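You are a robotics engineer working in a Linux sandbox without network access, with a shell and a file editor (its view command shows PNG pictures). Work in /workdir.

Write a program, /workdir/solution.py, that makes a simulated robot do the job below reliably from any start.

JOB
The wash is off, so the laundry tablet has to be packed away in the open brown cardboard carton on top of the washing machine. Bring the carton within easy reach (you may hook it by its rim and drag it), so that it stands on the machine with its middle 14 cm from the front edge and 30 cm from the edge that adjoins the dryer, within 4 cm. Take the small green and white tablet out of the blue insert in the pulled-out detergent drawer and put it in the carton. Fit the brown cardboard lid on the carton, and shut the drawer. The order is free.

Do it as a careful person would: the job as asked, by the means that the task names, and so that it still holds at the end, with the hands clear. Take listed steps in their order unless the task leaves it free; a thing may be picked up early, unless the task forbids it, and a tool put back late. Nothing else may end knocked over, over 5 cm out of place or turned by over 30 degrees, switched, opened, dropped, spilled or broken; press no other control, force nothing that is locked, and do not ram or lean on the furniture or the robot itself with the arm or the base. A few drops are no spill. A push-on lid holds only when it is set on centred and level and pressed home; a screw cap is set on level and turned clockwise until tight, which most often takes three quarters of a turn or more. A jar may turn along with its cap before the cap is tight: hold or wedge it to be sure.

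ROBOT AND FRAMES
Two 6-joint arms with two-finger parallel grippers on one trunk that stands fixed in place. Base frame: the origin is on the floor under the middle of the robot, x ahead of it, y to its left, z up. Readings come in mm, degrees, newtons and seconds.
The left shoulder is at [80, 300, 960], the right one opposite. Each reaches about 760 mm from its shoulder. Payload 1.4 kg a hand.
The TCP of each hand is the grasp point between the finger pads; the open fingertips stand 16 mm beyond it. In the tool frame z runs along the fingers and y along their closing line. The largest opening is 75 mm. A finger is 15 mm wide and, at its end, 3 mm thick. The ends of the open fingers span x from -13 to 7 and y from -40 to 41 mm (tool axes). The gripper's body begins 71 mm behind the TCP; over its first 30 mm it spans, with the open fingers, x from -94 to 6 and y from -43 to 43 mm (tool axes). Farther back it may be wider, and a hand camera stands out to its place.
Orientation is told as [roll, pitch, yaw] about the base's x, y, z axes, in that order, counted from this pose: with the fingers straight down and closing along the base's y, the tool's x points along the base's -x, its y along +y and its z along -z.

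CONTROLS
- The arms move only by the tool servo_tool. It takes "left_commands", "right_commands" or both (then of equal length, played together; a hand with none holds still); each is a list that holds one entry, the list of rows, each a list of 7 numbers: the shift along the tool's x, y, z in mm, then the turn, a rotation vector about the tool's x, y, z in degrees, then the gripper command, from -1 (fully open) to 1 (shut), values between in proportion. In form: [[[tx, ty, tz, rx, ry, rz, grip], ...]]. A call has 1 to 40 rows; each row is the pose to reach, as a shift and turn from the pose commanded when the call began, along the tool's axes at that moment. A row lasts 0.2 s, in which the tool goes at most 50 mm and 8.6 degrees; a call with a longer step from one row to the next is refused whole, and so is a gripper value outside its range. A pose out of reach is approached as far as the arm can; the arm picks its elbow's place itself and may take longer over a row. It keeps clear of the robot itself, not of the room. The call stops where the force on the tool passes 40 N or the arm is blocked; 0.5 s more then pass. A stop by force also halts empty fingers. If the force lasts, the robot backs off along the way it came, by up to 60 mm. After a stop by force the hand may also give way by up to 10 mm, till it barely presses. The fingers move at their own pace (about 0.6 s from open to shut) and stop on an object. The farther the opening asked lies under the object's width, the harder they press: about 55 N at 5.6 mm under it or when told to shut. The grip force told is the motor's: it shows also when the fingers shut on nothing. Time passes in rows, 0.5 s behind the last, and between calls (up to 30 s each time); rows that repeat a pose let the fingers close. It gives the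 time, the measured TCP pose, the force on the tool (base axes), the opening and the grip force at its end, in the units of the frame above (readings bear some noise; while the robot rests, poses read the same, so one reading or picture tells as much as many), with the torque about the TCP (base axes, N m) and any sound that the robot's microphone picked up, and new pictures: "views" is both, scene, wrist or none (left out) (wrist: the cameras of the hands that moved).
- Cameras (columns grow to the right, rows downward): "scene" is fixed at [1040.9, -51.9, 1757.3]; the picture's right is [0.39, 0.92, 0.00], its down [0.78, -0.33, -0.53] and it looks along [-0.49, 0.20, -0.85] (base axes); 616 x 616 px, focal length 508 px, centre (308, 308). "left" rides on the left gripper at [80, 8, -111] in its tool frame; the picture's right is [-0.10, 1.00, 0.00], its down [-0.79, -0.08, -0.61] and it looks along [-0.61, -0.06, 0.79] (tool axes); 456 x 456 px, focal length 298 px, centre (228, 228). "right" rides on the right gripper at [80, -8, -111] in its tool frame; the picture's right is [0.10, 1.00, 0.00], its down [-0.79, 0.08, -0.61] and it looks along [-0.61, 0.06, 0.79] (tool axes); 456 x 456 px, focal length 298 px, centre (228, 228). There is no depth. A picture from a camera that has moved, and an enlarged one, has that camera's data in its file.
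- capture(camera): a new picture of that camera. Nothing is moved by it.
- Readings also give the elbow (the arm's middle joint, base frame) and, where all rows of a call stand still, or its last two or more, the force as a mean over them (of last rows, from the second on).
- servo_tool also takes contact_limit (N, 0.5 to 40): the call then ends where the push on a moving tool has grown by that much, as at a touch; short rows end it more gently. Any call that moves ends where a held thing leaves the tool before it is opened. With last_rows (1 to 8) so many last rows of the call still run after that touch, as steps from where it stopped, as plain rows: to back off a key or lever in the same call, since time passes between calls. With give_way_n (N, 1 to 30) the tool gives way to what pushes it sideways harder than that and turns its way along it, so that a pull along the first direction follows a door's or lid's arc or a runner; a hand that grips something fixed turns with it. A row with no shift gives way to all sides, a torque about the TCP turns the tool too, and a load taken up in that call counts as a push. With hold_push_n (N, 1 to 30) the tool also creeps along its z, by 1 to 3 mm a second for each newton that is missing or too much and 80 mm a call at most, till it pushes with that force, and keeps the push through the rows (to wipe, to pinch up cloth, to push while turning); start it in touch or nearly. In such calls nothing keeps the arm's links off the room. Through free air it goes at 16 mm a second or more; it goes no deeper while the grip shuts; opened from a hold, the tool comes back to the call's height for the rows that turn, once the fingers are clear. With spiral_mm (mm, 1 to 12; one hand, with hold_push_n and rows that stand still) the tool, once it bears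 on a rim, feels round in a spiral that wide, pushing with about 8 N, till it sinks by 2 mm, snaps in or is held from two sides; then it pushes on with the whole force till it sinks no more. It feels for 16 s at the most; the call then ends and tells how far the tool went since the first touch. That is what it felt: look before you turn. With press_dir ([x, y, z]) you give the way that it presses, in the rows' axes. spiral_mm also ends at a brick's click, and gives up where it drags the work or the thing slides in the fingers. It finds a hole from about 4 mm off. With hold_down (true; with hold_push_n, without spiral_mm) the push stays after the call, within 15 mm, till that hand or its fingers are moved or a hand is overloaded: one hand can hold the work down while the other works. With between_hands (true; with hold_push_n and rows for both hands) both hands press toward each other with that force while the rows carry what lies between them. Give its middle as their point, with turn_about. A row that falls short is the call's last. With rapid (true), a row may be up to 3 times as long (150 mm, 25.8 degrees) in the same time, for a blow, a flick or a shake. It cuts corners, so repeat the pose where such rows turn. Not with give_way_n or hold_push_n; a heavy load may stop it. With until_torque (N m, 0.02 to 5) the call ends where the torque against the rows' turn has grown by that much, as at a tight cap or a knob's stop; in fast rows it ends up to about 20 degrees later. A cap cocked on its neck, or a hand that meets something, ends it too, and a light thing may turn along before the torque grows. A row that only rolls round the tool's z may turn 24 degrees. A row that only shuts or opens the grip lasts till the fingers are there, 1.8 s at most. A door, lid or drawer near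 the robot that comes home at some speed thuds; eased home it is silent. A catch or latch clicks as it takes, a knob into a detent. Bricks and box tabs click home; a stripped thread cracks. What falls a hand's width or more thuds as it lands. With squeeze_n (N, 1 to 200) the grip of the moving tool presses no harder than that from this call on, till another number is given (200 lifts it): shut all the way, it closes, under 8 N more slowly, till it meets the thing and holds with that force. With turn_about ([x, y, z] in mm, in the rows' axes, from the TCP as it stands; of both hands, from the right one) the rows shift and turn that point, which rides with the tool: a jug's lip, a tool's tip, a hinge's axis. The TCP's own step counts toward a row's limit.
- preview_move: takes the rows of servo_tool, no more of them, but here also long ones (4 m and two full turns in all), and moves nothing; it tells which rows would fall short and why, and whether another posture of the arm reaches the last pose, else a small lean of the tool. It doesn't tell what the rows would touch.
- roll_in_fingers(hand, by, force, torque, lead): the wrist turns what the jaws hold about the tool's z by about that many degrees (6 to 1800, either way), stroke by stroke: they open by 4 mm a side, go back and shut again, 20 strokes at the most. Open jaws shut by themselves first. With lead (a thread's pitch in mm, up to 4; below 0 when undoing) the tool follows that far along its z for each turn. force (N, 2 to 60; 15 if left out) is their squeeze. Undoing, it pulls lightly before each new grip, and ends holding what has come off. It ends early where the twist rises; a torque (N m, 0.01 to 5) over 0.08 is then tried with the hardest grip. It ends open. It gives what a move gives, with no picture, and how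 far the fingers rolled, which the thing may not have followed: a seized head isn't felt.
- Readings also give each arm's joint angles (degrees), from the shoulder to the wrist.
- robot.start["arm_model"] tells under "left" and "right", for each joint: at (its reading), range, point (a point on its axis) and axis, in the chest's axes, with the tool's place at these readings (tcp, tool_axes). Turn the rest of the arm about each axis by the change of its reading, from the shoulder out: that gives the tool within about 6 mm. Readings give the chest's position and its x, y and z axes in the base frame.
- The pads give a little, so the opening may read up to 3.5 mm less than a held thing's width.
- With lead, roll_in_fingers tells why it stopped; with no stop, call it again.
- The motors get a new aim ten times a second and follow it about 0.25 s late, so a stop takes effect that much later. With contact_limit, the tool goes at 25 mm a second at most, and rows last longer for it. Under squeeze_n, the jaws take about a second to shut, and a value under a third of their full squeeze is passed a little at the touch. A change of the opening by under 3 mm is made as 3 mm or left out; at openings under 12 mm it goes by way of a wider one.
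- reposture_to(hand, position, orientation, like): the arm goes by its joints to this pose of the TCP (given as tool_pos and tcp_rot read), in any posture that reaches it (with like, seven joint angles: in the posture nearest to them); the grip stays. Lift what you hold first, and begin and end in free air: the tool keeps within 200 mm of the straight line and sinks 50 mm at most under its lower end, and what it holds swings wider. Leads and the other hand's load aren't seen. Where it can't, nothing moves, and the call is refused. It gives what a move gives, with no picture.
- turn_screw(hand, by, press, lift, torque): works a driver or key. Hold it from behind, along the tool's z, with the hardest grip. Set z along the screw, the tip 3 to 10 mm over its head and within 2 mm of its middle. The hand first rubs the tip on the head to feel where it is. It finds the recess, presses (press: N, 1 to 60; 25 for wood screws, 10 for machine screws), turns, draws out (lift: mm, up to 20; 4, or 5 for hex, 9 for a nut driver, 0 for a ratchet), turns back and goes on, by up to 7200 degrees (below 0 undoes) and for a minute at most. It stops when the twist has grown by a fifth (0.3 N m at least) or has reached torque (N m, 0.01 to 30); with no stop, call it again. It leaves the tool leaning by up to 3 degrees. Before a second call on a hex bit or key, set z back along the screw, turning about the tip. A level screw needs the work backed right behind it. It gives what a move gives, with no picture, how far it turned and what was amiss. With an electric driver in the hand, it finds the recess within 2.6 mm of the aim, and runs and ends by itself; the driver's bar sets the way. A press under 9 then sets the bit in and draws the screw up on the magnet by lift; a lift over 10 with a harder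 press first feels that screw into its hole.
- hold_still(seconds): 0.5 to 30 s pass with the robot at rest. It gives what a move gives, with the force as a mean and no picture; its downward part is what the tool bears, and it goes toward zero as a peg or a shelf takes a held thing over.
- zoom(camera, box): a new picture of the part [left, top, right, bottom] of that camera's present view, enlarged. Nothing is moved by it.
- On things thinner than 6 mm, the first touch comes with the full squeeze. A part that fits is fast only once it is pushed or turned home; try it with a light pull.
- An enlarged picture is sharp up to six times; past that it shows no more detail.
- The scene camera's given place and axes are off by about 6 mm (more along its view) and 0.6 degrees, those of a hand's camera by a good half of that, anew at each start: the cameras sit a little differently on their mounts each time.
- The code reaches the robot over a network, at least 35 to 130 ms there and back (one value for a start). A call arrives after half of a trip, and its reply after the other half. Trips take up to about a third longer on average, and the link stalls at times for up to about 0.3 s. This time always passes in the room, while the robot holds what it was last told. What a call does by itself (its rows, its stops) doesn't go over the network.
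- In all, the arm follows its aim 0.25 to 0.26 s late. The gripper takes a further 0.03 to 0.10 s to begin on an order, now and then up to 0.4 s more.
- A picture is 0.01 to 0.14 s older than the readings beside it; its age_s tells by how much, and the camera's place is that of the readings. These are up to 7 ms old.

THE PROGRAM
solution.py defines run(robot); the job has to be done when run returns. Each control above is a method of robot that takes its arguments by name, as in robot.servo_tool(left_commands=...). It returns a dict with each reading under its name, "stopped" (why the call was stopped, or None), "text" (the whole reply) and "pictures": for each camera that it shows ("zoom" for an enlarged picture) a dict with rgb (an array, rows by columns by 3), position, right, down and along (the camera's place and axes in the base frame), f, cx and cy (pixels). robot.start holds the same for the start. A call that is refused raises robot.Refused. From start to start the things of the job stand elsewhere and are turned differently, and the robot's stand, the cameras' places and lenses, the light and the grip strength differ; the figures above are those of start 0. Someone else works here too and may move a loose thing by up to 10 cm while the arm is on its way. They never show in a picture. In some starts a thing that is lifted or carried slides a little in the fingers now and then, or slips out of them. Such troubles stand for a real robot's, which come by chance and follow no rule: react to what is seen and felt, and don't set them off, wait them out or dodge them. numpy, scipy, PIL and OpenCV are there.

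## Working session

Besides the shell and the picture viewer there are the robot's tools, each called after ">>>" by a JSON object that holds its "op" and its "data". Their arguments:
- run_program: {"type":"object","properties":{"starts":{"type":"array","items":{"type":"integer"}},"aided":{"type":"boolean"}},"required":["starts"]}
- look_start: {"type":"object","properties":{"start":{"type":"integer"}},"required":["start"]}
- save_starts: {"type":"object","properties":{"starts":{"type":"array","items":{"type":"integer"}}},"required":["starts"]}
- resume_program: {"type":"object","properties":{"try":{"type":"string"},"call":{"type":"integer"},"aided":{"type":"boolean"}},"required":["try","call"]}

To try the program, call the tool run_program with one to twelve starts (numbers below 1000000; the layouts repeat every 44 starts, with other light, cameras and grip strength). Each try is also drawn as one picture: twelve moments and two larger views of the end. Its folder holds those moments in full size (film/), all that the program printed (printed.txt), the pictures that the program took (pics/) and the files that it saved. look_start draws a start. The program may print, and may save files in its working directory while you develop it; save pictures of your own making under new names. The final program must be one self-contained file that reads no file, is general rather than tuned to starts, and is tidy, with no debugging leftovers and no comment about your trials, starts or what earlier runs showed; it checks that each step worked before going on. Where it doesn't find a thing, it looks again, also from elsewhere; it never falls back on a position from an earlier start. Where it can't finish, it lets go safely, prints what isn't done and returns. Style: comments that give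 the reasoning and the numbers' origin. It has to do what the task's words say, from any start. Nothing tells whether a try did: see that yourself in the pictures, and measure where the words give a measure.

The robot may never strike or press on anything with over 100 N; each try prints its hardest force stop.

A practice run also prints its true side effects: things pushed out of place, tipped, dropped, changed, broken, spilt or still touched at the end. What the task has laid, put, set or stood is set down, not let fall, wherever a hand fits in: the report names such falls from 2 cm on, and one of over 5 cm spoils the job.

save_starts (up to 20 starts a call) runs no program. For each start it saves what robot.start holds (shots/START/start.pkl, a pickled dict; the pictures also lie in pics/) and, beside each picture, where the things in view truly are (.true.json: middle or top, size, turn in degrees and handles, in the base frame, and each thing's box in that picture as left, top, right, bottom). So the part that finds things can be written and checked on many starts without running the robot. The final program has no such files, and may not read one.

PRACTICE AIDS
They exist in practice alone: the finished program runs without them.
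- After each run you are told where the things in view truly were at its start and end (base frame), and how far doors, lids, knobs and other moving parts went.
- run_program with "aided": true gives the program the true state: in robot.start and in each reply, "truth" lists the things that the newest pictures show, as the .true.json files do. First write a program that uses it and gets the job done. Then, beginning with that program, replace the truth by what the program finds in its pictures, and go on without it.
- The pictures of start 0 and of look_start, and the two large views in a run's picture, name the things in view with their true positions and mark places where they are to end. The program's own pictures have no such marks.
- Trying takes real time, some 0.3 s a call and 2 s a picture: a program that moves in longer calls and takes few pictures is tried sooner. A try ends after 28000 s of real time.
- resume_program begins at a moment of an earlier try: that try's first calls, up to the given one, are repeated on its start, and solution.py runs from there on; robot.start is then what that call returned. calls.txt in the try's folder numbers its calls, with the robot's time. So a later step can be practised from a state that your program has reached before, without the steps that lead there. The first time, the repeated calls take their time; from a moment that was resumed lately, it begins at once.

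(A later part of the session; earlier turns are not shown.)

>>> {"op": "resume_program", "data": {"try": "018_start9", "call": 296, "aided": true}}

```text
start 9: the program ran to its end; ended at 526 s after 44 calls; force stops 0; side effects: none; picture: runs/021_start9/film.png
truly, at the start (base frame, mm): keepsake box middle [769.0, 377.0, 898.0], turned -8.0 degrees; laundry tablet middle [504.0, 42.0, 754.0], turned -90.0 degrees; keepsake box lid middle [476.0, 352.0, 862.0], turned 175.0 degrees; washing machine detergent drawer middle [504.0, 17.0, 763.0], slid to 170.0 (shut 0.0, open 170.0); detergent insert middle [504.0, 42.0, 766.0], turned 0.0 degrees; washing machine programme dial middle [682.0, 119.0, 779.0], turned to 0.0 degrees (shut 0.0, open 300.0)
truly, at the end (base frame, mm): keepsake box middle [679.0, 277.0, 898.0], turned -13.0 degrees; keepsake box lid middle [680.0, 279.0, 936.0], turned 167.0 degrees; washing machine detergent drawer middle [504.0, 187.0, 763.0], slid to -0.0 (shut 0.0, open 170.0)
truly, parts that move: washing machine detergent drawer slides from 0 (shut) to 170 (open) mm: 170 at the start, -0 to 170 on the way, -0 at the end; washing machine programme dial turns from 0 (shut) to 300 (open) degrees: 0 at the start, 0 to 0 on the way, 0 at the end; washing machine start key slides from 0 (shut) to 2 (open) mm: -0 at the start, -0 to -0 on the way, -0 at the end; washing machine power key slides from 0 (shut) to 2 (open) mm: -0 at the start, -0 to -0 on the way, -0 at the end
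state 0.8 /workdir/runs/018_start9/states.pkl (461.9, 266.8, 302.7, 1092.1, 302.6, -293.5, 1012.5)
[2] C(179,255,-21) L(184,256,-21) carton[0.4, 1.6, 0.0, -0.1] lid[-0.5, 2.0, -2.7, 0.3] -> slide_lid left c41 dip40 to (-15,190,-21) 0s
[17] C(3,198,-18) L(4,196,-18) carton[0.3, 1.3, 0.0, 0.5] lid[0.4, -0.2, 0.7, 0.4] -> press_lid left c1 dip65 0s
[28] C(3,198,-18) L(5,195,-18) carton[0.1, 1.5, 0.0, 0.5] lid[0.7, -0.4, 0.9, 0.4] -> slide_lid left c2 dip65 to (179,238,-18) 0s
[44] C(174,236,-13) L(177,234,-14) carton[-0.3, 2.5, 0.0, -0.3] lid[2.1, -1.6, 1.3, -0.8] -> None  0s
Done.
```

>>> {"op": "run_program", "data": {"starts": [5,18,9,3,13,14,21,38], "aided": true}}

```text
start 5: the program ran to its end; ended at 260 s after 173 calls; force stops 0; side effects: none; picture: runs/022_start5/film.png
truly, at the start (base frame, mm): keepsake box middle [740.0, -496.0, 898.0], turned -141.0 degrees; washing machine top top [686.0, -318.0, 850.0], turned 135.0 degrees; laundry tablet middle [593.0, 38.0, 754.0], turned 135.0 degrees; keepsake box lid middle [874.0, -246.0, 862.0], turned 175.0 degrees; washing machine detergent drawer middle [575.0, 56.0, 763.0], slid to 170.0 (shut 0.0, open 170.0); tumble dryer programme dial middle [170.0, -464.0, 779.0], turned to 0.0 degrees (shut 0.0, open 210.0); laundry soap bar middle [493.0, -436.0, 864.0], turned 135.0 degrees; washing machine power key middle [350.0, -325.0, 775.0], slid to -0.0 (shut 0.0, open 2.0); detergent insert middle [593.0, 38.0, 766.0], turned -135.0 degrees; washing machine start key middle [389.0, -286.0, 775.0], slid to -0.0 (shut 0.0, open 2.0); tumble dryer cord middle [569.0, -769.0, 781.0]; tumble dryer door middle [74.0, -550.0, 510.0], turned to 0.0 degrees (shut 0.0, open 125.0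); tumble dryer plug middle [583.0, -781.0, 1080.0], turned -135.0 degrees; washing machine cord middle [648.0, -703.0, 777.0]
truly, at the end (base frame, mm): keepsake box middle [631.0, -263.0, 898.0], turned -138.0 degrees; keepsake box lid middle [634.0, -263.0, 936.0], turned -138.0 degrees; washing machine detergent drawer middle [695.0, -64.0, 763.0], slid to 0.0 (shut 0.0, open 170.0); washing machine power key middle [350.0, -325.0, 775.0], slid to -0.0 (shut 0.0, open 2.0); washing machine start key middle [389.0, -286.0, 775.0], slid to -0.0 (shut 0.0, open 2.0); laundry soap bar middle [467.0, -460.0, 864.0], turned 135.0 degrees; tumble dryer programme dial middle [170.0, -464.0, 779.0], turned to 0.0 degrees (shut 0.0, open 210.0); washing machine programme dial middle [521.0, -142.0, 779.0], turned to 0.0 degrees (shut 0.0, open 300.0)
truly, parts that move: washing machine detergent drawer slides from 0 (shut) to 170 (open) mm: 170 at the start, -0 to 170 on the way, 0 at the end; tumble dryer programme dial turns from 0 (shut) to 210 (open) degrees: 0 at the start, 0 to 0 on the way, 0 at the end; washing machine power key slides from 0 (shut) to 2 (open) mm: -0 at the start, -0 to -0 on the way, -0 at the end; washing machine start key slides from 0 (shut) to 2 (open) mm: -0 at the start, -0 to -0 on the way, -0 at the end; tumble dryer door turns from 0 (shut) to 125 (open) degrees: 0 at the start, 0 to 0 on the way, 0 at the end; tumble dryer start key slides from 0 (shut) to 2 (open) mm: -0 at the start, -0 to -0 on the way, -0 at the end; washing machine programme dial turns from 0 (shut) to 300 (open) degrees: 0 at the start, 0 to 0 on the way, 0 at the end; washing machine door turns from 0 (shut) to 125 (open) degrees: 0 at the start, 0 to 0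 on the way, 0 at the end
[10] C(274,485,-6) L(-1,400,-50) carton[0.2, -5.2, 0.0, 0.1] lid[0.3, -1.8, 0.5, 0.2] tablet[-1.1, 0.2, 0.0, -0.0] -> slide_lid right c27 dip31 to (-40,190,-50) 0s
[25] C(273,485,-6) L(-26,227,-69) carton[0.2, -5.1, 0.0, 0.1] lid[0.1, -1.7, 0.5, -0.4] tablet[-1.1, 0.1, 0.0, -0.4] -> slide_lid right c13 dip40 to (-20,190,-69) 0s
[42] C(273,485,-6) L(-20,192,-71) carton[0.2, -5.1, 0.0, 0.1] lid[-0.3, -1.6, 0.5, -0.2] tablet[-1.1, 0.2, 0.0, 0.0] -> drag_carton right c2 dip33 to (190,229,-6) 0s
[65] C(190,226,-5) L(-20,191,-71) carton[-0.6, -3.7, 0.0, 0.1] lid[-0.5, -1.3, 0.5, -0.2] tablet[-1.1, 0.2, 0.0, -0.0] -> pack_tablet right c19 dip52 0s
hand fix [14.8 15.5] 6.0
[91] C(192,226,-5) L(-20,191,-71) carton[-0.7, -3.7, 0.0, 0.0] lid[-0.5, -1.4, 0.5, -0.2] -> shut_drawer left c2 dip10 0s
drawer 0.2 [-18.1  12.9   9.2]
[108] C(192,226,-5) L(-20,191,-71) carton[-0.7, -3.6, 0.0, 0.0] lid[-0.5, -1.4, 0.5, -0.2] -> slide_lid right c24 dip52 to (-10,144,-71) 1s
[124] C(192,226,-5) L(-8,139,-73) carton[-0.7, -3.7, 0.0, 0.0] lid[-0.0, -1.0, 0.5, -0.3] -> put_lid_on right c13 dip3 1s
held change [-13.   -5.8   1.5  -0.1   1.2  -0.2]
[147] C(192,238,-3) L(219,235,-3) carton[-0.7, -2.1, 0.0, -0.2] lid[-1.2, 1.1, 0.1, 0.4] -> nudge_lid right c1 dip12 0s
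stroke 35 [-21.   1.  49.] 7.5
[160] C(186,239,-4) L(183,238,-3) carton[-0.3, -2.1, 0.0, 0.4] lid[-1.3, 0.2, 0.3, 0.9] -> press_lid right c4 dip52 0s
[173] C(184,240,-3) L(181,240,-3) carton[0.1, -1.9, 0.0, -0.1] lid[-1.6, 0.2, 0.2, 0.4] -> None  0s
Done.

start 18: the program ran to its end; ended at 235 s after 160 calls; force stops 1, the hardest at 40 N; side effects: none; picture: runs/022_start18/film.png
truly, at the start (base frame, mm): keepsake box middle [660.0, 563.0, 898.0], turned 127.0 degrees; washing machine top top [590.0, 460.0, 850.0], turned -90.0 degrees; laundry tablet middle [404.0, 142.0, 754.0], turned -90.0 degrees; keepsake box lid middle [384.0, 515.0, 862.0], turned 84.0 degrees; washing machine detergent drawer middle [404.0, 117.0, 763.0], slid to 170.0 (shut 0.0, open 170.0)
truly, at the end (base frame, mm): keepsake box middle [585.0, 384.0, 898.0], turned 84.0 degrees; laundry tablet middle [591.0, 387.0, 862.0], turned 85.0 degrees; keepsake box lid middle [586.0, 385.0, 936.0], turned 84.0 degrees; washing machine detergent drawer middle [404.0, 287.0, 763.0], slid to -0.0 (shut 0.0, open 170.0); detergent insert middle [400.0, 313.0, 766.0], turned 0.0 degrees; washing machine programme dial middle [582.0, 219.0, 779.0], turned to 0.0 degrees (shut 0.0, open 300.0)
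truly, parts that move: washing machine detergent drawer slides from 0 (shut) to 170 (open) mm: 170 at the start, -0 to 170 on the way, -0 at the end; washing machine programme dial turns from 0 (shut) to 300 (open) degrees: 0 at the start, 0 to 0 on the way, 0 at the end; washing machine start key slides from 0 (shut) to 2 (open) mm: -0 at the start, -0 to -0 on the way, -0 at the end; washing machine power key slides from 0 (shut) to 2 (open) mm: -0 at the start, -0 to -0 on the way, -0 at the end; washing machine door turns from 0 (shut) to 125 (open) degrees: 0 at the start, 0 to 0 on the way, 0 at the end; washing machine drum turns from 0 (shut) to 360 (open) degrees: 0 at the start, 0 to 0 on the way, 0 at the end
[10] C(255,422,-54) L(-22,373,84) carton[-0.6, 2.4, 0.0, -0.6] lid[-1.6, 1.7, 0.5, 0.2] tablet[1.2, 0.2, 0.0, 0.2] -> drag_carton left c2 dip45 to (165,236,-24) 0s
[32] C(171,235,-25) L(-21,373,84) carton[0.0, 1.0, 0.0, -0.0] lid[-0.6, 1.3, 0.5, 0.3] tablet[1.1, 0.2, 0.0, -0.2] -> pack_tablet left c7 dip76 0s
hand fix [  1.1 -10. ] 4.0
[55] C(169,233,-25) L(-21,373,84) carton[0.7, 0.8, 0.0, -0.3] lid[-0.6, 1.3, 0.5, 0.3] -> shut_drawer right c1 dip10 0s
drawer 25.8 [-0.5 -1.8  1.5]
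[69] C(166,233,-25) L(-21,373,84) carton[-1.7, 1.3, 0.0, -0.3] lid[-0.6, 1.3, 0.5, 0.2] -> drag_carton left c2 dip51 to (165,236,80) 1s
[90] C(164,234,80) L(-21,373,84) carton[-1.7, 1.5, 0.0, 0.4] lid[-0.6, 1.3, 0.5, 0.2] -> slide_lid left c1 dip78 to (-10,154,84) 1s
[105] C(165,234,80) L(-6,153,84) carton[-1.5, 1.4, 0.0, 0.3] lid[-0.5, 0.4, 0.5, -0.2] -> put_lid_on right c4 dip12 1s
held change [-5.1  4.7 -9.9 -2.4  1.9  0.9]
[134] C(172,231,82) L(172,204,82) carton[-0.4, 1.0, 0.0, -0.2] lid[2.1, 0.8, 0.9, -0.2] -> nudge_lid right c1 dip4 0s
stroke 35 [-9. -3. 50.] 7.1
[149] C(173,239,83) L(178,240,83) carton[-0.7, 1.3, 0.0, 0.2] lid[3.0, 0.5, 2.3, 0.2] -> press_lid left c3 dip65 0s
[160] C(179,241,84) L(185,240,83) carton[-1.4, 1.0, 0.0, -0.4] lid[4.2, -0.8, 4.2, -0.9] -> None  0s
Done.

start 9: the program ran to its end; ended at 394 s after 263 calls; force stops 0; side effects: none; picture: runs/022_start9/film.png
truly, at the start (base frame, mm): keepsake box middle [769.0, 377.0, 898.0], turned -8.0 degrees; laundry tablet middle [504.0, 42.0, 754.0], turned -90.0 degrees; keepsake box lid middle [476.0, 352.0, 862.0], turned 175.0 degrees; washing machine detergent drawer middle [504.0, 17.0, 763.0], slid to 170.0 (shut 0.0, open 170.0); detergent insert middle [504.0, 42.0, 766.0], turned 0.0 degrees; washing machine programme dial middle [682.0, 119.0, 779.0], turned to 0.0 degrees (shut 0.0, open 300.0)
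truly, at the end (base frame, mm): keepsake box middle [676.0, 299.0, 898.0], turned -10.0 degrees; laundry tablet middle [682.0, 269.0, 862.0], turned 168.0 degrees; keepsake box lid middle [675.0, 300.0, 936.0], turned 170.0 degrees; washing machine detergent drawer middle [504.0, 187.0, 763.0], slid to 0.0 (shut 0.0, open 170.0); detergent insert middle [503.0, 218.0, 766.0], turned -2.0 degrees
truly, parts that move: washing machine detergent drawer slides from 0 (shut) to 170 (open) mm: 170 at the start, -0 to 170 on the way, 0 at the end; washing machine programme dial turns from 0 (shut) to 300 (open) degrees: 0 at the start, 0 to 0 on the way, 0 at the end; washing machine start key slides from 0 (shut) to 2 (open) mm: -0 at the start, -0 to -0 on the way, -0 at the end; washing machine power key slides from 0 (shut) to 2 (open) mm: -0 at the start, -0 to -0 on the way, -0 at the end; washing machine door turns from 0 (shut) to 125 (open) degrees: 0 at the start, 0 to 0 on the way, 0 at the end; washing machine drum turns from 0 (shut) to 360 (open) degrees: 0 at the start, 0 to 0 on the way, 0 at the end
[10] C(264,336,-8) L(-31,312,-5) carton[0.4, 2.9, 0.0, 0.1] lid[-2.0, 3.3, 0.5, 0.3] tablet[1.5, -0.3, 0.0, -0.6] -> drag_carton left c9 dip27 to (165,206,52) 0s
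Setback: something holds the hand back
[25] C(253,338,-7) L(-31,312,-5) carton[0.7, 2.7, 0.0, 0.3] lid[-2.4, 3.6, 0.5, 0.3] tablet[1.1, -0.3, 0.0, -0.8] -> drag_carton left c5 dip33 to (165,206,53) 0s
[46] C(157,197,54) L(-31,311,-5) carton[-0.5, 1.4, 0.0, 0.1] lid[-1.5, 2.6, 0.5, 0.1] tablet[1.3, -0.4, 0.0, -0.6] -> pack_tablet left c10 dip76 0s
hand fix [  7.8 -12.1] 6.0
[77] C(150,196,52) L(-30,311,-5) carton[0.3, 1.1, 0.0, 0.2] lid[-1.3, 2.2, 0.5, 0.0] -> shut_drawer right c3 dip10 0s
drawer -6.0 [-10.  -17.    7.1]
[96] C(150,196,52) L(-30,311,-5) carton[0.3, 1.1, 0.0, 0.2] lid[-1.3, 2.2, 0.5, 0.0] -> drag_carton left c2 dip51 to (170,230,52) 1s
[119] C(173,232,52) L(-31,312,-5) carton[-0.4, 1.4, 0.0, 0.1] lid[-2.0, 3.0, 0.5, 0.1] -> put_lid_on left c16 dip12 1s
held change [ -1.9 -11.6 -16.3   0.7   7.4  -0.5]
Setback: the carton has been moved too far to put the lid on
[145] C(219,239,38) L(-30,314,-7) carton[-0.2, 1.9, 0.0, -0.0] lid[1.7, -0.7, 0.5, -0.7] -> drag_carton left c2 dip39 to (175,238,-7) 1s
[170] C(176,238,-7) L(-33,316,-7) carton[-0.2, 3.6, 0.0, -0.1] lid[-1.3, 1.0, 0.5, -1.3] -> put_lid_on right c10 dip12 1s
held change [  8.7 -12.1  -0.7  -2.7   2.   -2.7]
Setback: the carton has been moved too far to put the lid on
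[194] C(199,238,-6) L(-30,290,-8) carton[-0.8, 3.4, 0.0, -0.3] lid[-1.3, 1.2, 0.5, -0.6] -> drag_carton left c2 dip39 to (175,238,-6) 1s
[214] C(177,241,-7) L(-30,290,-8) carton[-1.0, 3.2, 0.0, 0.4] lid[-1.1, 0.8, 0.5, -0.7] -> put_lid_on right c10 dip12 1s
held change [ 5.2 -9.1  3.4 -1.9  0.6 -0.6]
[235] C(165,241,-8) L(162,207,-7) carton[-0.2, 3.4, 0.0, 0.4] lid[2.5, -0.4, -0.1, 0.1] -> nudge_lid left c6 dip22 0s
stroke 42 [-10.  27.  57.] 11.4
[250] C(167,258,-10) L(167,258,-11) carton[0.5, 2.6, 0.0, -0.2] lid[1.3, 0.3, 0.2, -0.6] -> press_lid left c5 dip52 0s
[263] C(171,258,-10) L(171,258,-11) carton[0.6, 2.1, 0.0, -0.2] lid[0.7, 1.1, -0.3, -0.6] -> None  0s
Done.

start 3: the program ran to its end; ended at 274 s after 186 calls; force stops 0; side effects: dose cup was pushed out of place; picture: runs/022_start3/film.png
truly, at the start (base frame, mm): keepsake box middle [672.0, 358.0, 898.0], turned 8.0 degrees; washing machine top top [590.0, 260.0, 850.0], turned -90.0 degrees; laundry tablet middle [404.0, -58.0, 754.0], turned -90.0 degrees; keepsake box lid middle [392.0, 199.0, 862.0], turned 73.0 degrees; washing machine detergent drawer middle [404.0, -83.0, 763.0], slid to 170.0 (shut 0.0, open 170.0); detergent insert middle [404.0, -58.0, 766.0], turned 0.0 degrees; washing machine programme dial middle [582.0, 19.0, 779.0], turned to 0.0 degrees (shut 0.0, open 300.0)
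truly, at the end (base frame, mm): keepsake box middle [672.0, 356.0, 898.0], turned 9.0 degrees; washing machine top top [590.0, 260.0, 850.0], turned -90.0 degrees; laundry tablet middle [403.0, 0.0, 754.0], turned -94.0 degrees; keepsake box lid middle [344.0, 168.0, 862.0], turned 71.0 degrees; washing machine detergent drawer middle [404.0, -83.0, 763.0], slid to 169.9 (shut 0.0, open 170.0); detergent insert middle [425.0, -4.0, 766.0], turned -2.0 degrees
truly, parts that move: washing machine detergent drawer slides from 0 (shut) to 170 (open) mm: 170 at the start, 169.8 to 170 on the way, 169.9 at the end; washing machine programme dial turns from 0 (shut) to 300 (open) degrees: 0 at the start, 0 to 0 on the way, 0 at the end; washing machine door turns from 0 (shut) to 125 (open) degrees: 0 at the start, 0 to 0 on the way, 0 at the end; washing machine start key slides from 0 (shut) to 2 (open) mm: -0 at the start, -0 to -0 on the way, -0 at the end; washing machine power key slides from 0 (shut) to 2 (open) mm: -0 at the start, -0 to -0 on the way, -0 at the end; washing machine drum turns from 0 (shut) to 360 (open) degrees: 0 at the start, 0 to 0 on the way, 0 at the end
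[10] C(268,417,8) L(-14,259,73) carton[-0.3, 2.0, 0.0, 0.2] lid[-2.3, 2.6, 0.5, 0.0] tablet[0.7, -1.0, 0.0, -0.4] -> pack_tablet left c10 dip76 0s
hand fix [  3.4 -20.8] -0.0
Setback: something holds the hand back
[40] C(267,417,9) L(-14,258,73) carton[-1.1, 3.1, 0.0, -0.5] lid[-2.2, 2.4, 0.5, 0.0] tablet[0.9, -0.9, 0.0, 0.1] -> pack_tablet left c11 dip70 0s
hand fix [  3.  -26.1] 3.0
Setback: something holds the hand back
[56] C(267,417,9) L(-14,258,73) carton[-1.1, 3.2, 0.0, -0.5] lid[-2.3, 2.5, 0.5, 0.0] tablet[0.5, -1.2, 0.0, 0.5] -> pack_tablet left c9 dip76 0s
hand fix [  1.6 -22.3] 3.0
Setback: something holds the hand back
[87] C(267,417,9) L(-14,259,73) carton[-1.2, 3.7, 0.0, -0.3] lid[-2.3, 2.6, 0.5, -0.0] tablet[1.0, -1.2, 0.0, 0.2] -> pack_tablet left c9 dip82 0s
hand fix [ -0.6 -21.5] 3.0
Setback: something holds the hand back
[118] C(267,417,9) L(-14,258,73) carton[-1.3, 3.5, 0.0, -0.2] lid[-2.3, 2.5, 0.5, 0.0] tablet[1.5, -1.3, 0.0, -0.3] -> pack_tablet left c15 dip70 0s
hand fix [ -1.2 -17.9] 3.0
Setback: something holds the hand back
[132] C(267,417,9) L(-14,258,73) carton[-1.3, 3.5, 0.0, -0.2] lid[-2.2, 2.4, 0.5, 0.0] tablet[0.9, -1.1, 0.0, 0.2] -> pack_tablet left c15 dip70 0s
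hand fix [ -1.1 -17.3] 3.0
Setback: something holds the hand back
[145] C(267,417,9) L(-13,258,73) carton[-1.3, 3.5, 0.0, -0.2] lid[-2.2, 2.4, 0.5, 0.0] tablet[1.7, -1.4, 0.0, 0.3] -> pack_tablet left c10 dip82 0s
hand fix [ -7.3 -20.7] -1.0
Setback: something holds the hand back
[163] C(267,417,9) L(-13,258,73) carton[-1.3, 3.5, 0.0, -0.2] lid[-2.1, 2.3, 0.5, 0.0] tablet[0.7, -1.6, 0.0, 0.3] -> slide_lid left c0 dip78 to (-60,230,73) 0s
Setback: no way is found to bring tablet and carton together
Not done: the tablet isn't in the carton; the drawer isn't shut; the lid isn't home; the carton isn't in its place

start 13: the program ran to its end; ended at 339 s after 237 calls; force stops 0; side effects: none; picture: runs/022_start13/film.png
truly, at the start (base frame, mm): keepsake box middle [758.0, 208.0, 898.0], turned 20.0 degrees; washing machine top top [690.0, 210.0, 850.0], turned -90.0 degrees; laundry tablet middle [504.0, -108.0, 754.0], turned -90.0 degrees; keepsake box lid middle [509.0, 178.0, 862.0], turned 46.0 degrees; washing machine detergent drawer middle [504.0, -133.0, 763.0], slid to 170.0 (shut 0.0, open 170.0); detergent insert middle [504.0, -108.0, 766.0], turned 0.0 degrees; washing machine programme dial middle [682.0, -31.0, 779.0], turned to 0.0 degrees (shut 0.0, open 300.0)
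truly, at the end (base frame, mm): keepsake box middle [684.0, 143.0, 898.0], turned -14.0 degrees; laundry tablet middle [703.0, 135.0, 862.0], turned -28.0 degrees; keepsake box lid middle [685.0, 142.0, 936.0], turned -14.0 degrees; washing machine detergent drawer middle [504.0, 37.0, 763.0], slid to 0.0 (shut 0.0, open 170.0)
truly, parts that move: washing machine detergent drawer slides from 0 (shut) to 170 (open) mm: 170 at the start, -0 to 170 on the way, 0 at the end; washing machine programme dial turns from 0 (shut) to 300 (open) degrees: 0 at the start, 0 to 0 on the way, 0 at the end; washing machine start key slides from 0 (shut) to 2 (open) mm: -0 at the start, -0 to -0 on the way, -0 at the end; washing machine power key slides from 0 (shut) to 2 (open) mm: -0 at the start, -0 to -0 on the way, -0 at the end; washing machine drum turns from 0 (shut) to 360 (open) degrees: 0 at the start, 0 to 0 on the way, 0 at the end; washing machine door turns from 0 (shut) to 125 (open) degrees: 0 at the start, 0 to 0 on the way, 0 at the end
[10] C(253,317,20) L(4,286,46) carton[1.0, 0.0, 0.0, -0.2] lid[0.4, 0.1, 0.5, 0.3] tablet[2.1, -1.2, 0.0, -0.2] -> drag_carton left c2 dip33 to (202,416,-10) 0s
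Setback: the carton has been moved
[19] C(255,242,20) L(4,286,46) carton[1.0, -0.4, 0.0, 0.3] lid[0.5, 0.0, 0.5, 0.2] tablet[2.3, -1.2, 0.0, 0.1] -> drag_carton left c5 dip33 to (236,394,-10) 0s
[39] C(234,393,-10) L(4,286,46) carton[0.6, -0.2, 0.0, -0.2] lid[0.7, -0.1, 0.5, 0.3] tablet[2.1, -1.2, 0.0, 0.3] -> drag_carton left c3 dip33 to (101,466,-40) 0s
[61] C(100,464,-40) L(4,286,46) carton[2.6, -0.9, 0.0, 0.2] lid[0.7, -0.1, 0.5, 0.2] tablet[2.2, -1.2, 0.0, -0.3] -> pack_tablet left c19 dip52 0s
hand fix [ 21.6 -10.8] 1.0
[88] C(99,464,-40) L(4,286,46) carton[2.3, -0.6, 0.0, 0.1] lid[0.6, -0.0, 0.5, 0.2] -> shut_drawer right c6 dip30 0s
drawer -3.0 [-11.7 -17.7   6.3]
[110] C(100,463,-40) L(4,286,46) carton[2.9, -1.2, 0.0, 0.3] lid[0.6, -0.0, 0.5, 0.2] -> slide_lid left c0 dip78 to (-57,340,46) 1s
[129] C(99,464,-40) L(-57,339,46) carton[2.1, -0.6, 0.0, 0.1] lid[1.1, -0.0, 0.5, 0.4] -> drag_carton left c2 dip33 to (165,242,-10) 1s
[154] C(167,242,-10) L(-57,339,46) carton[0.5, 0.1, 0.0, -0.2] lid[1.1, -0.1, 0.5, 0.2] -> put_lid_on right c6 dip12 1s
Setback: something holds the hand back
[165] C(167,242,-10) L(-57,339,46) carton[0.6, 0.1, 0.0, -0.2] lid[1.1, -0.1, 0.5, 0.2] -> put_lid_on right c6 dip12 1s
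Setback: the fingers missed
[179] C(167,242,-10) L(-63,309,54) carton[0.4, 0.2, 0.0, -0.2] lid[1.6, -0.3, 0.5, -0.5] -> put_lid_on right c6 dip12 1s
Setback: something holds the hand back
[190] C(167,242,-10) L(-63,309,54) carton[0.3, 0.2, 0.0, -0.2] lid[1.8, -0.4, 0.5, -0.5] -> put_lid_on right c6 dip12 1s
held change [-1.6  6.8  3.  -2.9  0.9 -0.2]
[213] C(175,251,-14) L(151,254,-14) carton[2.0, -1.4, 0.0, 0.3] lid[9.9, -5.9, 10.6, -0.6] -> nudge_lid right c0 dip4 0s
[224] C(177,251,-14) L(179,250,-14) carton[2.2, -1.4, 0.0, 0.3] lid[3.3, -1.7, 1.2, 0.2] -> press_lid left c9 dip52 0s
[237] C(180,251,-14) L(183,249,-14) carton[1.7, -1.0, 0.0, 0.2] lid[3.2, -1.3, 1.5, 0.0] -> None  0s
Done.

start 14: the program ran to its end; ended at 597 s after 494 calls; force stops 0; side effects: none; picture: runs/022_start14/film.png
truly, at the start (base frame, mm): keepsake box middle [615.0, -346.0, 898.0], turned -158.0 degrees; washing machine top top [686.0, -318.0, 850.0], turned 135.0 degrees; laundry tablet middle [593.0, 38.0, 754.0], turned 135.0 degrees; keepsake box lid middle [741.0, -141.0, 862.0], turned 161.0 degrees; washing machine detergent drawer middle [575.0, 56.0, 763.0], slid to 170.0 (shut 0.0, open 170.0); laundry soap bar middle [400.0, -343.0, 864.0], turned 135.0 degrees; washing machine power key middle [350.0, -325.0, 775.0], slid to -0.0 (shut 0.0, open 2.0); washing machine start key middle [389.0, -286.0, 775.0], slid to -0.0 (shut 0.0, open 2.0); washing machine programme dial middle [521.0, -142.0, 779.0], turned to 0.0 degrees (shut 0.0, open 300.0); detergent insert middle [593.0, 38.0, 766.0], turned -135.0 degrees
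truly, at the end (base frame, mm): keepsake box middle [615.0, -346.0, 898.0], turned -158.0 degrees; washing machine top top [686.0, -318.0, 850.0], turned 135.0 degrees; laundry tablet middle [593.0, 38.0, 754.0], turned 135.0 degrees; keepsake box lid middle [755.0, -138.0, 862.0], turned 161.0 degrees; washing machine detergent drawer middle [575.0, 56.0, 763.0], slid to 170.0 (shut 0.0, open 170.0); laundry soap bar middle [400.0, -343.0, 864.0], turned 135.0 degrees; washing machine start key middle [389.0, -286.0, 775.0], slid to -0.0 (shut 0.0, open 2.0); tumble dryer programme dial middle [170.0, -464.0, 779.0], turned to 0.0 degrees (shut 0.0, open 210.0); washing machine programme dial middle [521.0, -142.0, 779.0], turned to 0.0 degrees (shut 0.0, open 300.0)
truly, parts that move: washing machine detergent drawer slides from 0 (shut) to 170 (open) mm: 170 at the start, 170 to 170 on the way, 170 at the end; washing machine power key slides from 0 (shut) to 2 (open) mm: -0 at the start, -0 to -0 on the way, -0 at the end; washing machine start key slides from 0 (shut) to 2 (open) mm: -0 at the start, -0 to -0 on the way, -0 at the end; washing machine programme dial turns from 0 (shut) to 300 (open) degrees: 0 at the start, 0 to 0 on the way, 0 at the end; tumble dryer programme dial turns from 0 (shut) to 210 (open) degrees: 0 at the start, 0 to 0 on the way, 0 at the end; washing machine door turns from 0 (shut) to 125 (open) degrees: 0 at the start, 0 to 0 on the way, 0 at the end
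lid[1.9, 3.5, 0.5, 0.0] tablet[2.0, 4.2, 0.0, 0.0] -> slide_lid right c12 dip40 to (-20,170,-64) 0s
[270] C(253,288,-23) L(7,236,-64) carton[0.0, -1.4, 0.0, 0.2] lid[2.0, 3.7, 0.5, 0.0] tablet[2.0, 4.2, 0.0, -0.1] -> slide_lid right c13 dip40 to (-20,170,-64) 0s
[287] C(253,288,-23) L(7,236,-64) carton[-0.1, -1.5, 0.0, 0.2] lid[2.1, 2.9, 0.5, 0.0] tablet[2.0, 4.2, 0.0, 0.0] -> slide_lid right c13 dip40 to (-20,170,-64) 0s
[302] C(253,288,-23) L(6,236,-64) carton[-0.1, -1.5, 0.0, 0.2] lid[1.6, 3.0, 0.5, 0.1] tablet[2.0, 4.3, 0.0, -0.0] -> slide_lid right c13 dip40 to (-20,170,-64) 0s
[317] C(253,288,-23) L(6,237,-64) carton[-0.1, -1.5, 0.0, 0.2] lid[2.4, 3.3, 0.5, 0.0] tablet[2.0, 4.2, 0.0, 0.0] -> slide_lid right c13 dip40 to (-20,170,-64) 0s
[334] C(253,288,-23) L(5,237,-64) carton[-0.1, -1.5, 0.0, 0.2] lid[1.7, 3.3, 0.5, 0.0] tablet[2.0, 4.2, 0.0, 0.0] -> slide_lid right c13 dip40 to (-20,170,-64) 0s
[351] C(253,288,-23) L(5,237,-64) carton[-0.1, -1.5, 0.0, 0.2] lid[1.8, 3.4, 0.5, 0.0] tablet[2.0, 4.2, 0.0, 0.1] -> slide_lid right c13 dip40 to (-20,170,-64) 0s
[368] C(253,288,-23) L(5,237,-64) carton[-0.1, -1.5, 0.0, 0.2] lid[1.8, 3.4, 0.5, 0.0] tablet[2.0, 4.2, 0.0, 0.1] -> slide_lid right c13 dip40 to (-20,170,-64) 0s
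[383] C(253,288,-23) L(5,237,-64) carton[-0.1, -1.5, 0.0, 0.2] lid[1.6, 3.6, 0.5, 0.0] tablet[2.0, 4.2, 0.0, 0.1] -> slide_lid right c14 dip40 to (-20,170,-64) 0s
[398] C(253,288,-23) L(4,238,-64) carton[-0.0, -1.4, 0.0, 0.2] lid[2.1, 3.6, 0.5, 0.0] tablet[2.0, 4.2, 0.0, -0.1] -> slide_lid right c14 dip40 to (-20,170,-64) 0s
[415] C(253,288,-23) L(4,238,-64) carton[-0.0, -1.4, 0.0, 0.2] lid[2.0, 3.5, 0.5, 0.0] tablet[2.0, 4.2, 0.0, -0.1] -> slide_lid right c14 dip40 to (-20,170,-64) 0s
[430] C(253,288,-23) L(3,238,-64) carton[-0.1, -1.5, 0.0, 0.2] lid[2.2, 2.9, 0.5, 0.0] tablet[2.0, 4.2, 0.0, 0.1] -> slide_lid right c14 dip40 to (-20,170,-64) 0s
[447] C(253,288,-23) L(3,238,-64) carton[-0.1, -1.5, 0.0, 0.2] lid[2.4, 2.9, 0.5, 0.0] tablet[2.0, 4.2, 0.0, 0.1] -> slide_lid right c14 dip40 to (-20,170,-64) 0s
[464] C(253,288,-23) L(3,239,-64) carton[-0.1, -1.5, 0.0, 0.2] lid[1.8, 3.0, 0.5, 0.1] tablet[2.0, 4.2, 0.0, 0.1] -> slide_lid right c15 dip40 to (-20,170,-64) 0s
[481] C(253,288,-23) L(2,239,-64) carton[-0.0, -1.5, 0.0, 0.2] lid[2.5, 3.2, 0.5, 0.0] tablet[2.0, 4.2, 0.0, 0.0] -> slide_lid right c15 dip40 to (-20,170,-64) 0s
Not done: the tablet isn't in the carton; the drawer isn't shut; the lid isn't home; the carton isn't in its place

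start 21: the program ran to its end; ended at 251 s after 165 calls; force stops 0; side effects: none; picture: runs/022_start21/film.png
truly, at the start (base frame, mm): keepsake box middle [389.0, 895.0, 898.0], turned 133.0 degrees; washing machine top top [375.0, 672.0, 850.0], turned -45.0 degrees; laundry tablet middle [468.0, 315.0, 754.0], turned -45.0 degrees; keepsake box lid middle [281.0, 613.0, 862.0], turned -15.0 degrees; washing machine detergent drawer middle [486.0, 297.0, 763.0], slid to 170.0 (shut 0.0, open 170.0); detergent insert middle [468.0, 315.0, 766.0], turned 45.0 degrees; washing machine programme dial middle [540.0, 496.0, 779.0], turned to 0.0 degrees (shut 0.0, open 300.0); washing machine door middle [549.0, 494.0, 510.0], turned to 0.0 degrees (shut 0.0, open 125.0); washing machine start key middle [672.0, 640.0, 775.0], slid to -0.0 (shut 0.0, open 2.0)
truly, at the end (base frame, mm): keepsake box middle [435.0, 615.0, 898.0], turned -164.0 degrees; laundry tablet middle [416.0, 619.0, 862.0], turned 11.0 degrees; keepsake box lid middle [436.0, 617.0, 936.0], turned 16.0 degrees; washing machine detergent drawer middle [366.0, 418.0, 763.0], slid to -0.0 (shut 0.0, open 170.0); detergent insert middle [346.0, 438.0, 766.0], turned 45.0 degrees
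truly, parts that move: washing machine detergent drawer slides from 0 (shut) to 170 (open) mm: 170 at the start, -0 to 170 on the way, -0 at the end; washing machine programme dial turns from 0 (shut) to 300 (open) degrees: 0 at the start, 0 to 0 on the way, 0 at the end; washing machine door turns from 0 (shut) to 125 (open) degrees: 0 at the start, 0 to 0 on the way, 0 at the end; washing machine start key slides from 0 (shut) to 2 (open) mm: -0 at the start, -0 to -0 on the way, -0 at the end; washing machine power key slides from 0 (shut) to 2 (open) mm: -0 at the start, -0 to -0 on the way, -0 at the end; washing machine drum turns from 0 (shut) to 360 (open) degrees: 0 at the start, 0 to 0 on the way, 0 at the end
[10] C(354,468,88) L(78,343,-60) carton[-4.0, 4.5, 0.0, 0.1] lid[-2.1, 2.2, 0.5, 0.3] tablet[1.5, 2.6, 0.0, 0.5] -> drag_carton left c2 dip33 to (261,367,-62) 0s
[29] C(261,370,-62) L(77,344,-60) carton[-3.4, 2.9, 0.0, 0.1] lid[-2.9, 2.3, 0.5, 0.2] tablet[1.5, 2.7, 0.0, 0.4] -> pack_tablet left c10 dip76 0s
hand fix [-2.5 -2. ] -1.0
[49] C(261,370,-62) L(77,344,-60) carton[-3.4, 3.0, 0.0, 0.1] lid[-2.8, 2.3, 0.5, 0.2] -> shut_drawer right c12 dip0 0s
drawer -6.2 [ -2.2 -24.7   8.4]
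[77] C(261,370,-62) L(77,344,-60) carton[-3.4, 2.9, 0.0, 0.1] lid[-2.9, 2.3, 0.5, 0.2] -> slide_lid left c0 dip78 to (-10,164,-60) 0s
[98] C(261,370,-62) L(-10,156,-60) carton[-3.5, 2.9, 0.0, 0.1] lid[0.1, 1.5, 0.5, 0.3] -> drag_carton left c1 dip57 to (175,239,-32) 0s
[119] C(172,239,-32) L(-10,157,-60) carton[-2.7, 3.5, 0.0, -0.1] lid[-0.6, 1.5, 0.5, 0.3] -> put_lid_on left c24 dip12 0s
held change [-1.7 -6.5 -3.7 -1.   0.8  4.9]
[139] C(184,228,-32) L(173,192,-33) carton[-1.2, 2.5, 0.0, 0.2] lid[8.0, -0.5, 8.3, -1.2] -> nudge_lid left c3 dip4 0s
stroke 44 [ 1. -7. 48.] 10.3
[152] C(189,235,-29) L(190,236,-29) carton[-1.1, 3.2, 0.0, -0.0] lid[-2.1, 2.7, -2.1, 0.0] -> press_lid left c1 dip65 0s
[165] C(189,235,-29) L(190,236,-29) carton[-0.9, 3.1, 0.0, -0.0] lid[-2.1, 2.7, -2.1, 0.0] -> None  0s
Done.

start 38: the program ran to its end; ended at 413 s after 274 calls; force stops 0; side effects: none; picture: runs/022_start38/film.png
truly, at the start (base frame, mm): keepsake box middle [766.0, 364.0, 898.0], turned 11.0 degrees; washing machine top top [640.0, 210.0, 850.0], turned -90.0 degrees; laundry tablet middle [454.0, -108.0, 754.0], turned -90.0 degrees; keepsake box lid middle [460.0, 246.0, 862.0], turned -6.0 degrees; washing machine detergent drawer middle [454.0, -133.0, 763.0], slid to 170.0 (shut 0.0, open 170.0); detergent insert middle [454.0, -108.0, 766.0], turned 0.0 degrees; washing machine programme dial middle [632.0, -31.0, 779.0], turned to 0.0 degrees (shut 0.0, open 300.0)
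truly, at the end (base frame, mm): keepsake box middle [630.0, 129.0, 898.0], turned 40.0 degrees; laundry tablet middle [630.0, 141.0, 862.0], turned -131.0 degrees; keepsake box lid middle [630.0, 128.0, 936.0], turned 40.0 degrees; washing machine detergent drawer middle [454.0, 37.0, 763.0], slid to -0.0 (shut 0.0, open 170.0); detergent insert middle [446.0, 72.0, 766.0], turned 0.0 degrees
truly, parts that move: washing machine detergent drawer slides from 0 (shut) to 170 (open) mm: 170 at the start, -0 to 170 on the way, -0 at the end; washing machine programme dial turns from 0 (shut) to 300 (open) degrees: 0 at the start, 0 to 0 on the way, 0 at the end; washing machine start key slides from 0 (shut) to 2 (open) mm: -0 at the start, -0 to -0 on the way, -0 at the end; washing machine power key slides from 0 (shut) to 2 (open) mm: -0 at the start, -0 to -0 on the way, -0 at the end; washing machine door turns from 0 (shut) to 125 (open) degrees: 0 at the start, 0 to 0 on the way, 0 at the end; washing machine drum turns from 0 (shut) to 360 (open) degrees: 0 at the start, 0 to 0 on the way, 0 at the end
[-3.9, 3.2, 0.5, 0.2] tablet[2.3, -0.6, 0.0, -0.2] -> pack_tablet left c15 dip64 0s
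hand fix [-0.2  9. ] -5.0
[47] C(212,289,53) L(0,356,-6) carton[1.0, 0.9, 0.0, -0.6] lid[-3.9, 3.4, 0.5, 0.4] -> shut_drawer right c6 dip30 0s
drawer 1.3 [ -9.9 -20.5   4.8]
[69] C(212,289,53) L(0,356,-6) carton[1.0, 0.9, 0.0, -0.6] lid[-3.7, 3.3, 0.5, 0.4] -> slide_lid left c0 dip78 to (-37,370,-6) 1s
[87] C(212,289,53) L(-39,373,-5) carton[1.0, 0.9, 0.0, -0.6] lid[-1.9, 2.5, 0.5, 0.7] -> drag_carton left c2 dip51 to (166,242,38) 1s
[104] C(165,241,38) L(-37,371,-6) carton[-0.8, 1.1, 0.0, -0.7] lid[-0.5, 1.2, 0.5, 0.4] -> put_lid_on right c7 dip12 1s
Setback: the fingers missed
[117] C(165,241,38) L(-33,371,-6) carton[-0.8, 1.1, 0.0, -0.7] lid[-1.6, 2.3, 0.5, -0.0] -> put_lid_on right c7 dip12 1s
Setback: the right arm has no clear way
[135] C(165,241,38) L(-33,369,-6) carton[-0.8, 1.1, 0.0, -0.6] lid[-1.2, 2.2, 0.5, -0.1] -> put_lid_on right c7 dip12 1s
Setback: stopped in row 5 (right hand): the held thing left the tool; the commanded pose is now the measured one
[150] C(165,241,38) L(-27,367,-5) carton[-0.8, 1.1, 0.0, -0.6] lid[-1.5, 1.8, 0.5, -0.2] -> put_lid_on right c8 dip12 1s
Setback: the fingers missed
[162] C(165,241,38) L(-24,368,-5) carton[-0.8, 1.1, 0.0, -0.6] lid[-1.3, 1.9, 0.5, -0.7] -> put_lid_on right c11 dip12 1s
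Setback: the fingers missed
[175] C(165,241,38) L(-20,369,-4) carton[-0.8, 1.1, 0.0, -0.7] lid[-1.7, 1.5, 0.5, 0.1] -> slide_lid left c0 dip78 to (-37,370,-4) 1s
[193] C(165,241,38) L(-38,371,-4) carton[-0.8, 1.1, 0.0, -0.7] lid[-1.0, 2.2, 0.5, 0.2] -> put_lid_on right c7 dip12 1s
Setback: the fingers missed
[206] C(165,241,38) L(-35,371,-4) carton[-0.8, 1.1, 0.0, -0.6] lid[-1.4, 1.8, 0.5, -0.2] -> put_lid_on right c7 dip12 1s
Setback: stopped in row 5 (right hand): the held thing left the tool; the commanded pose is now the measured one
[221] C(165,241,38) L(-27,369,-4) carton[-0.8, 1.1, 0.0, -0.6] lid[1.0, 1.1, 0.5, 0.4] -> put_lid_on right c8 dip12 1s
held change [ 8.2  7.  12.7 -1.3 -4.4 -1. ]
[244] C(169,236,41) L(146,212,40) carton[0.3, 1.4, 0.0, -0.4] lid[1.8, -0.2, -1.0, -0.7] -> nudge_lid right c0 dip4 0s
stroke 42 [-22.  -2.  47.] 7.5
stroke 30 [-3. -3. 48.] 6.8
stroke 11 [-3. -1. 49.] 6.6
stroke 11 [-3. -2. 48.] 6.7
[263] C(172,237,41) L(173,234,41) carton[1.7, 0.2, 0.0, -0.3] lid[2.8, -0.9, -0.1, -0.4] -> press_lid left c5 dip52 0s
[274] C(175,237,40) L(177,234,40) carton[0.9, 0.9, 0.0, 0.2] lid[2.8, -1.2, 0.0, 0.1] -> None  0s
Done.
```

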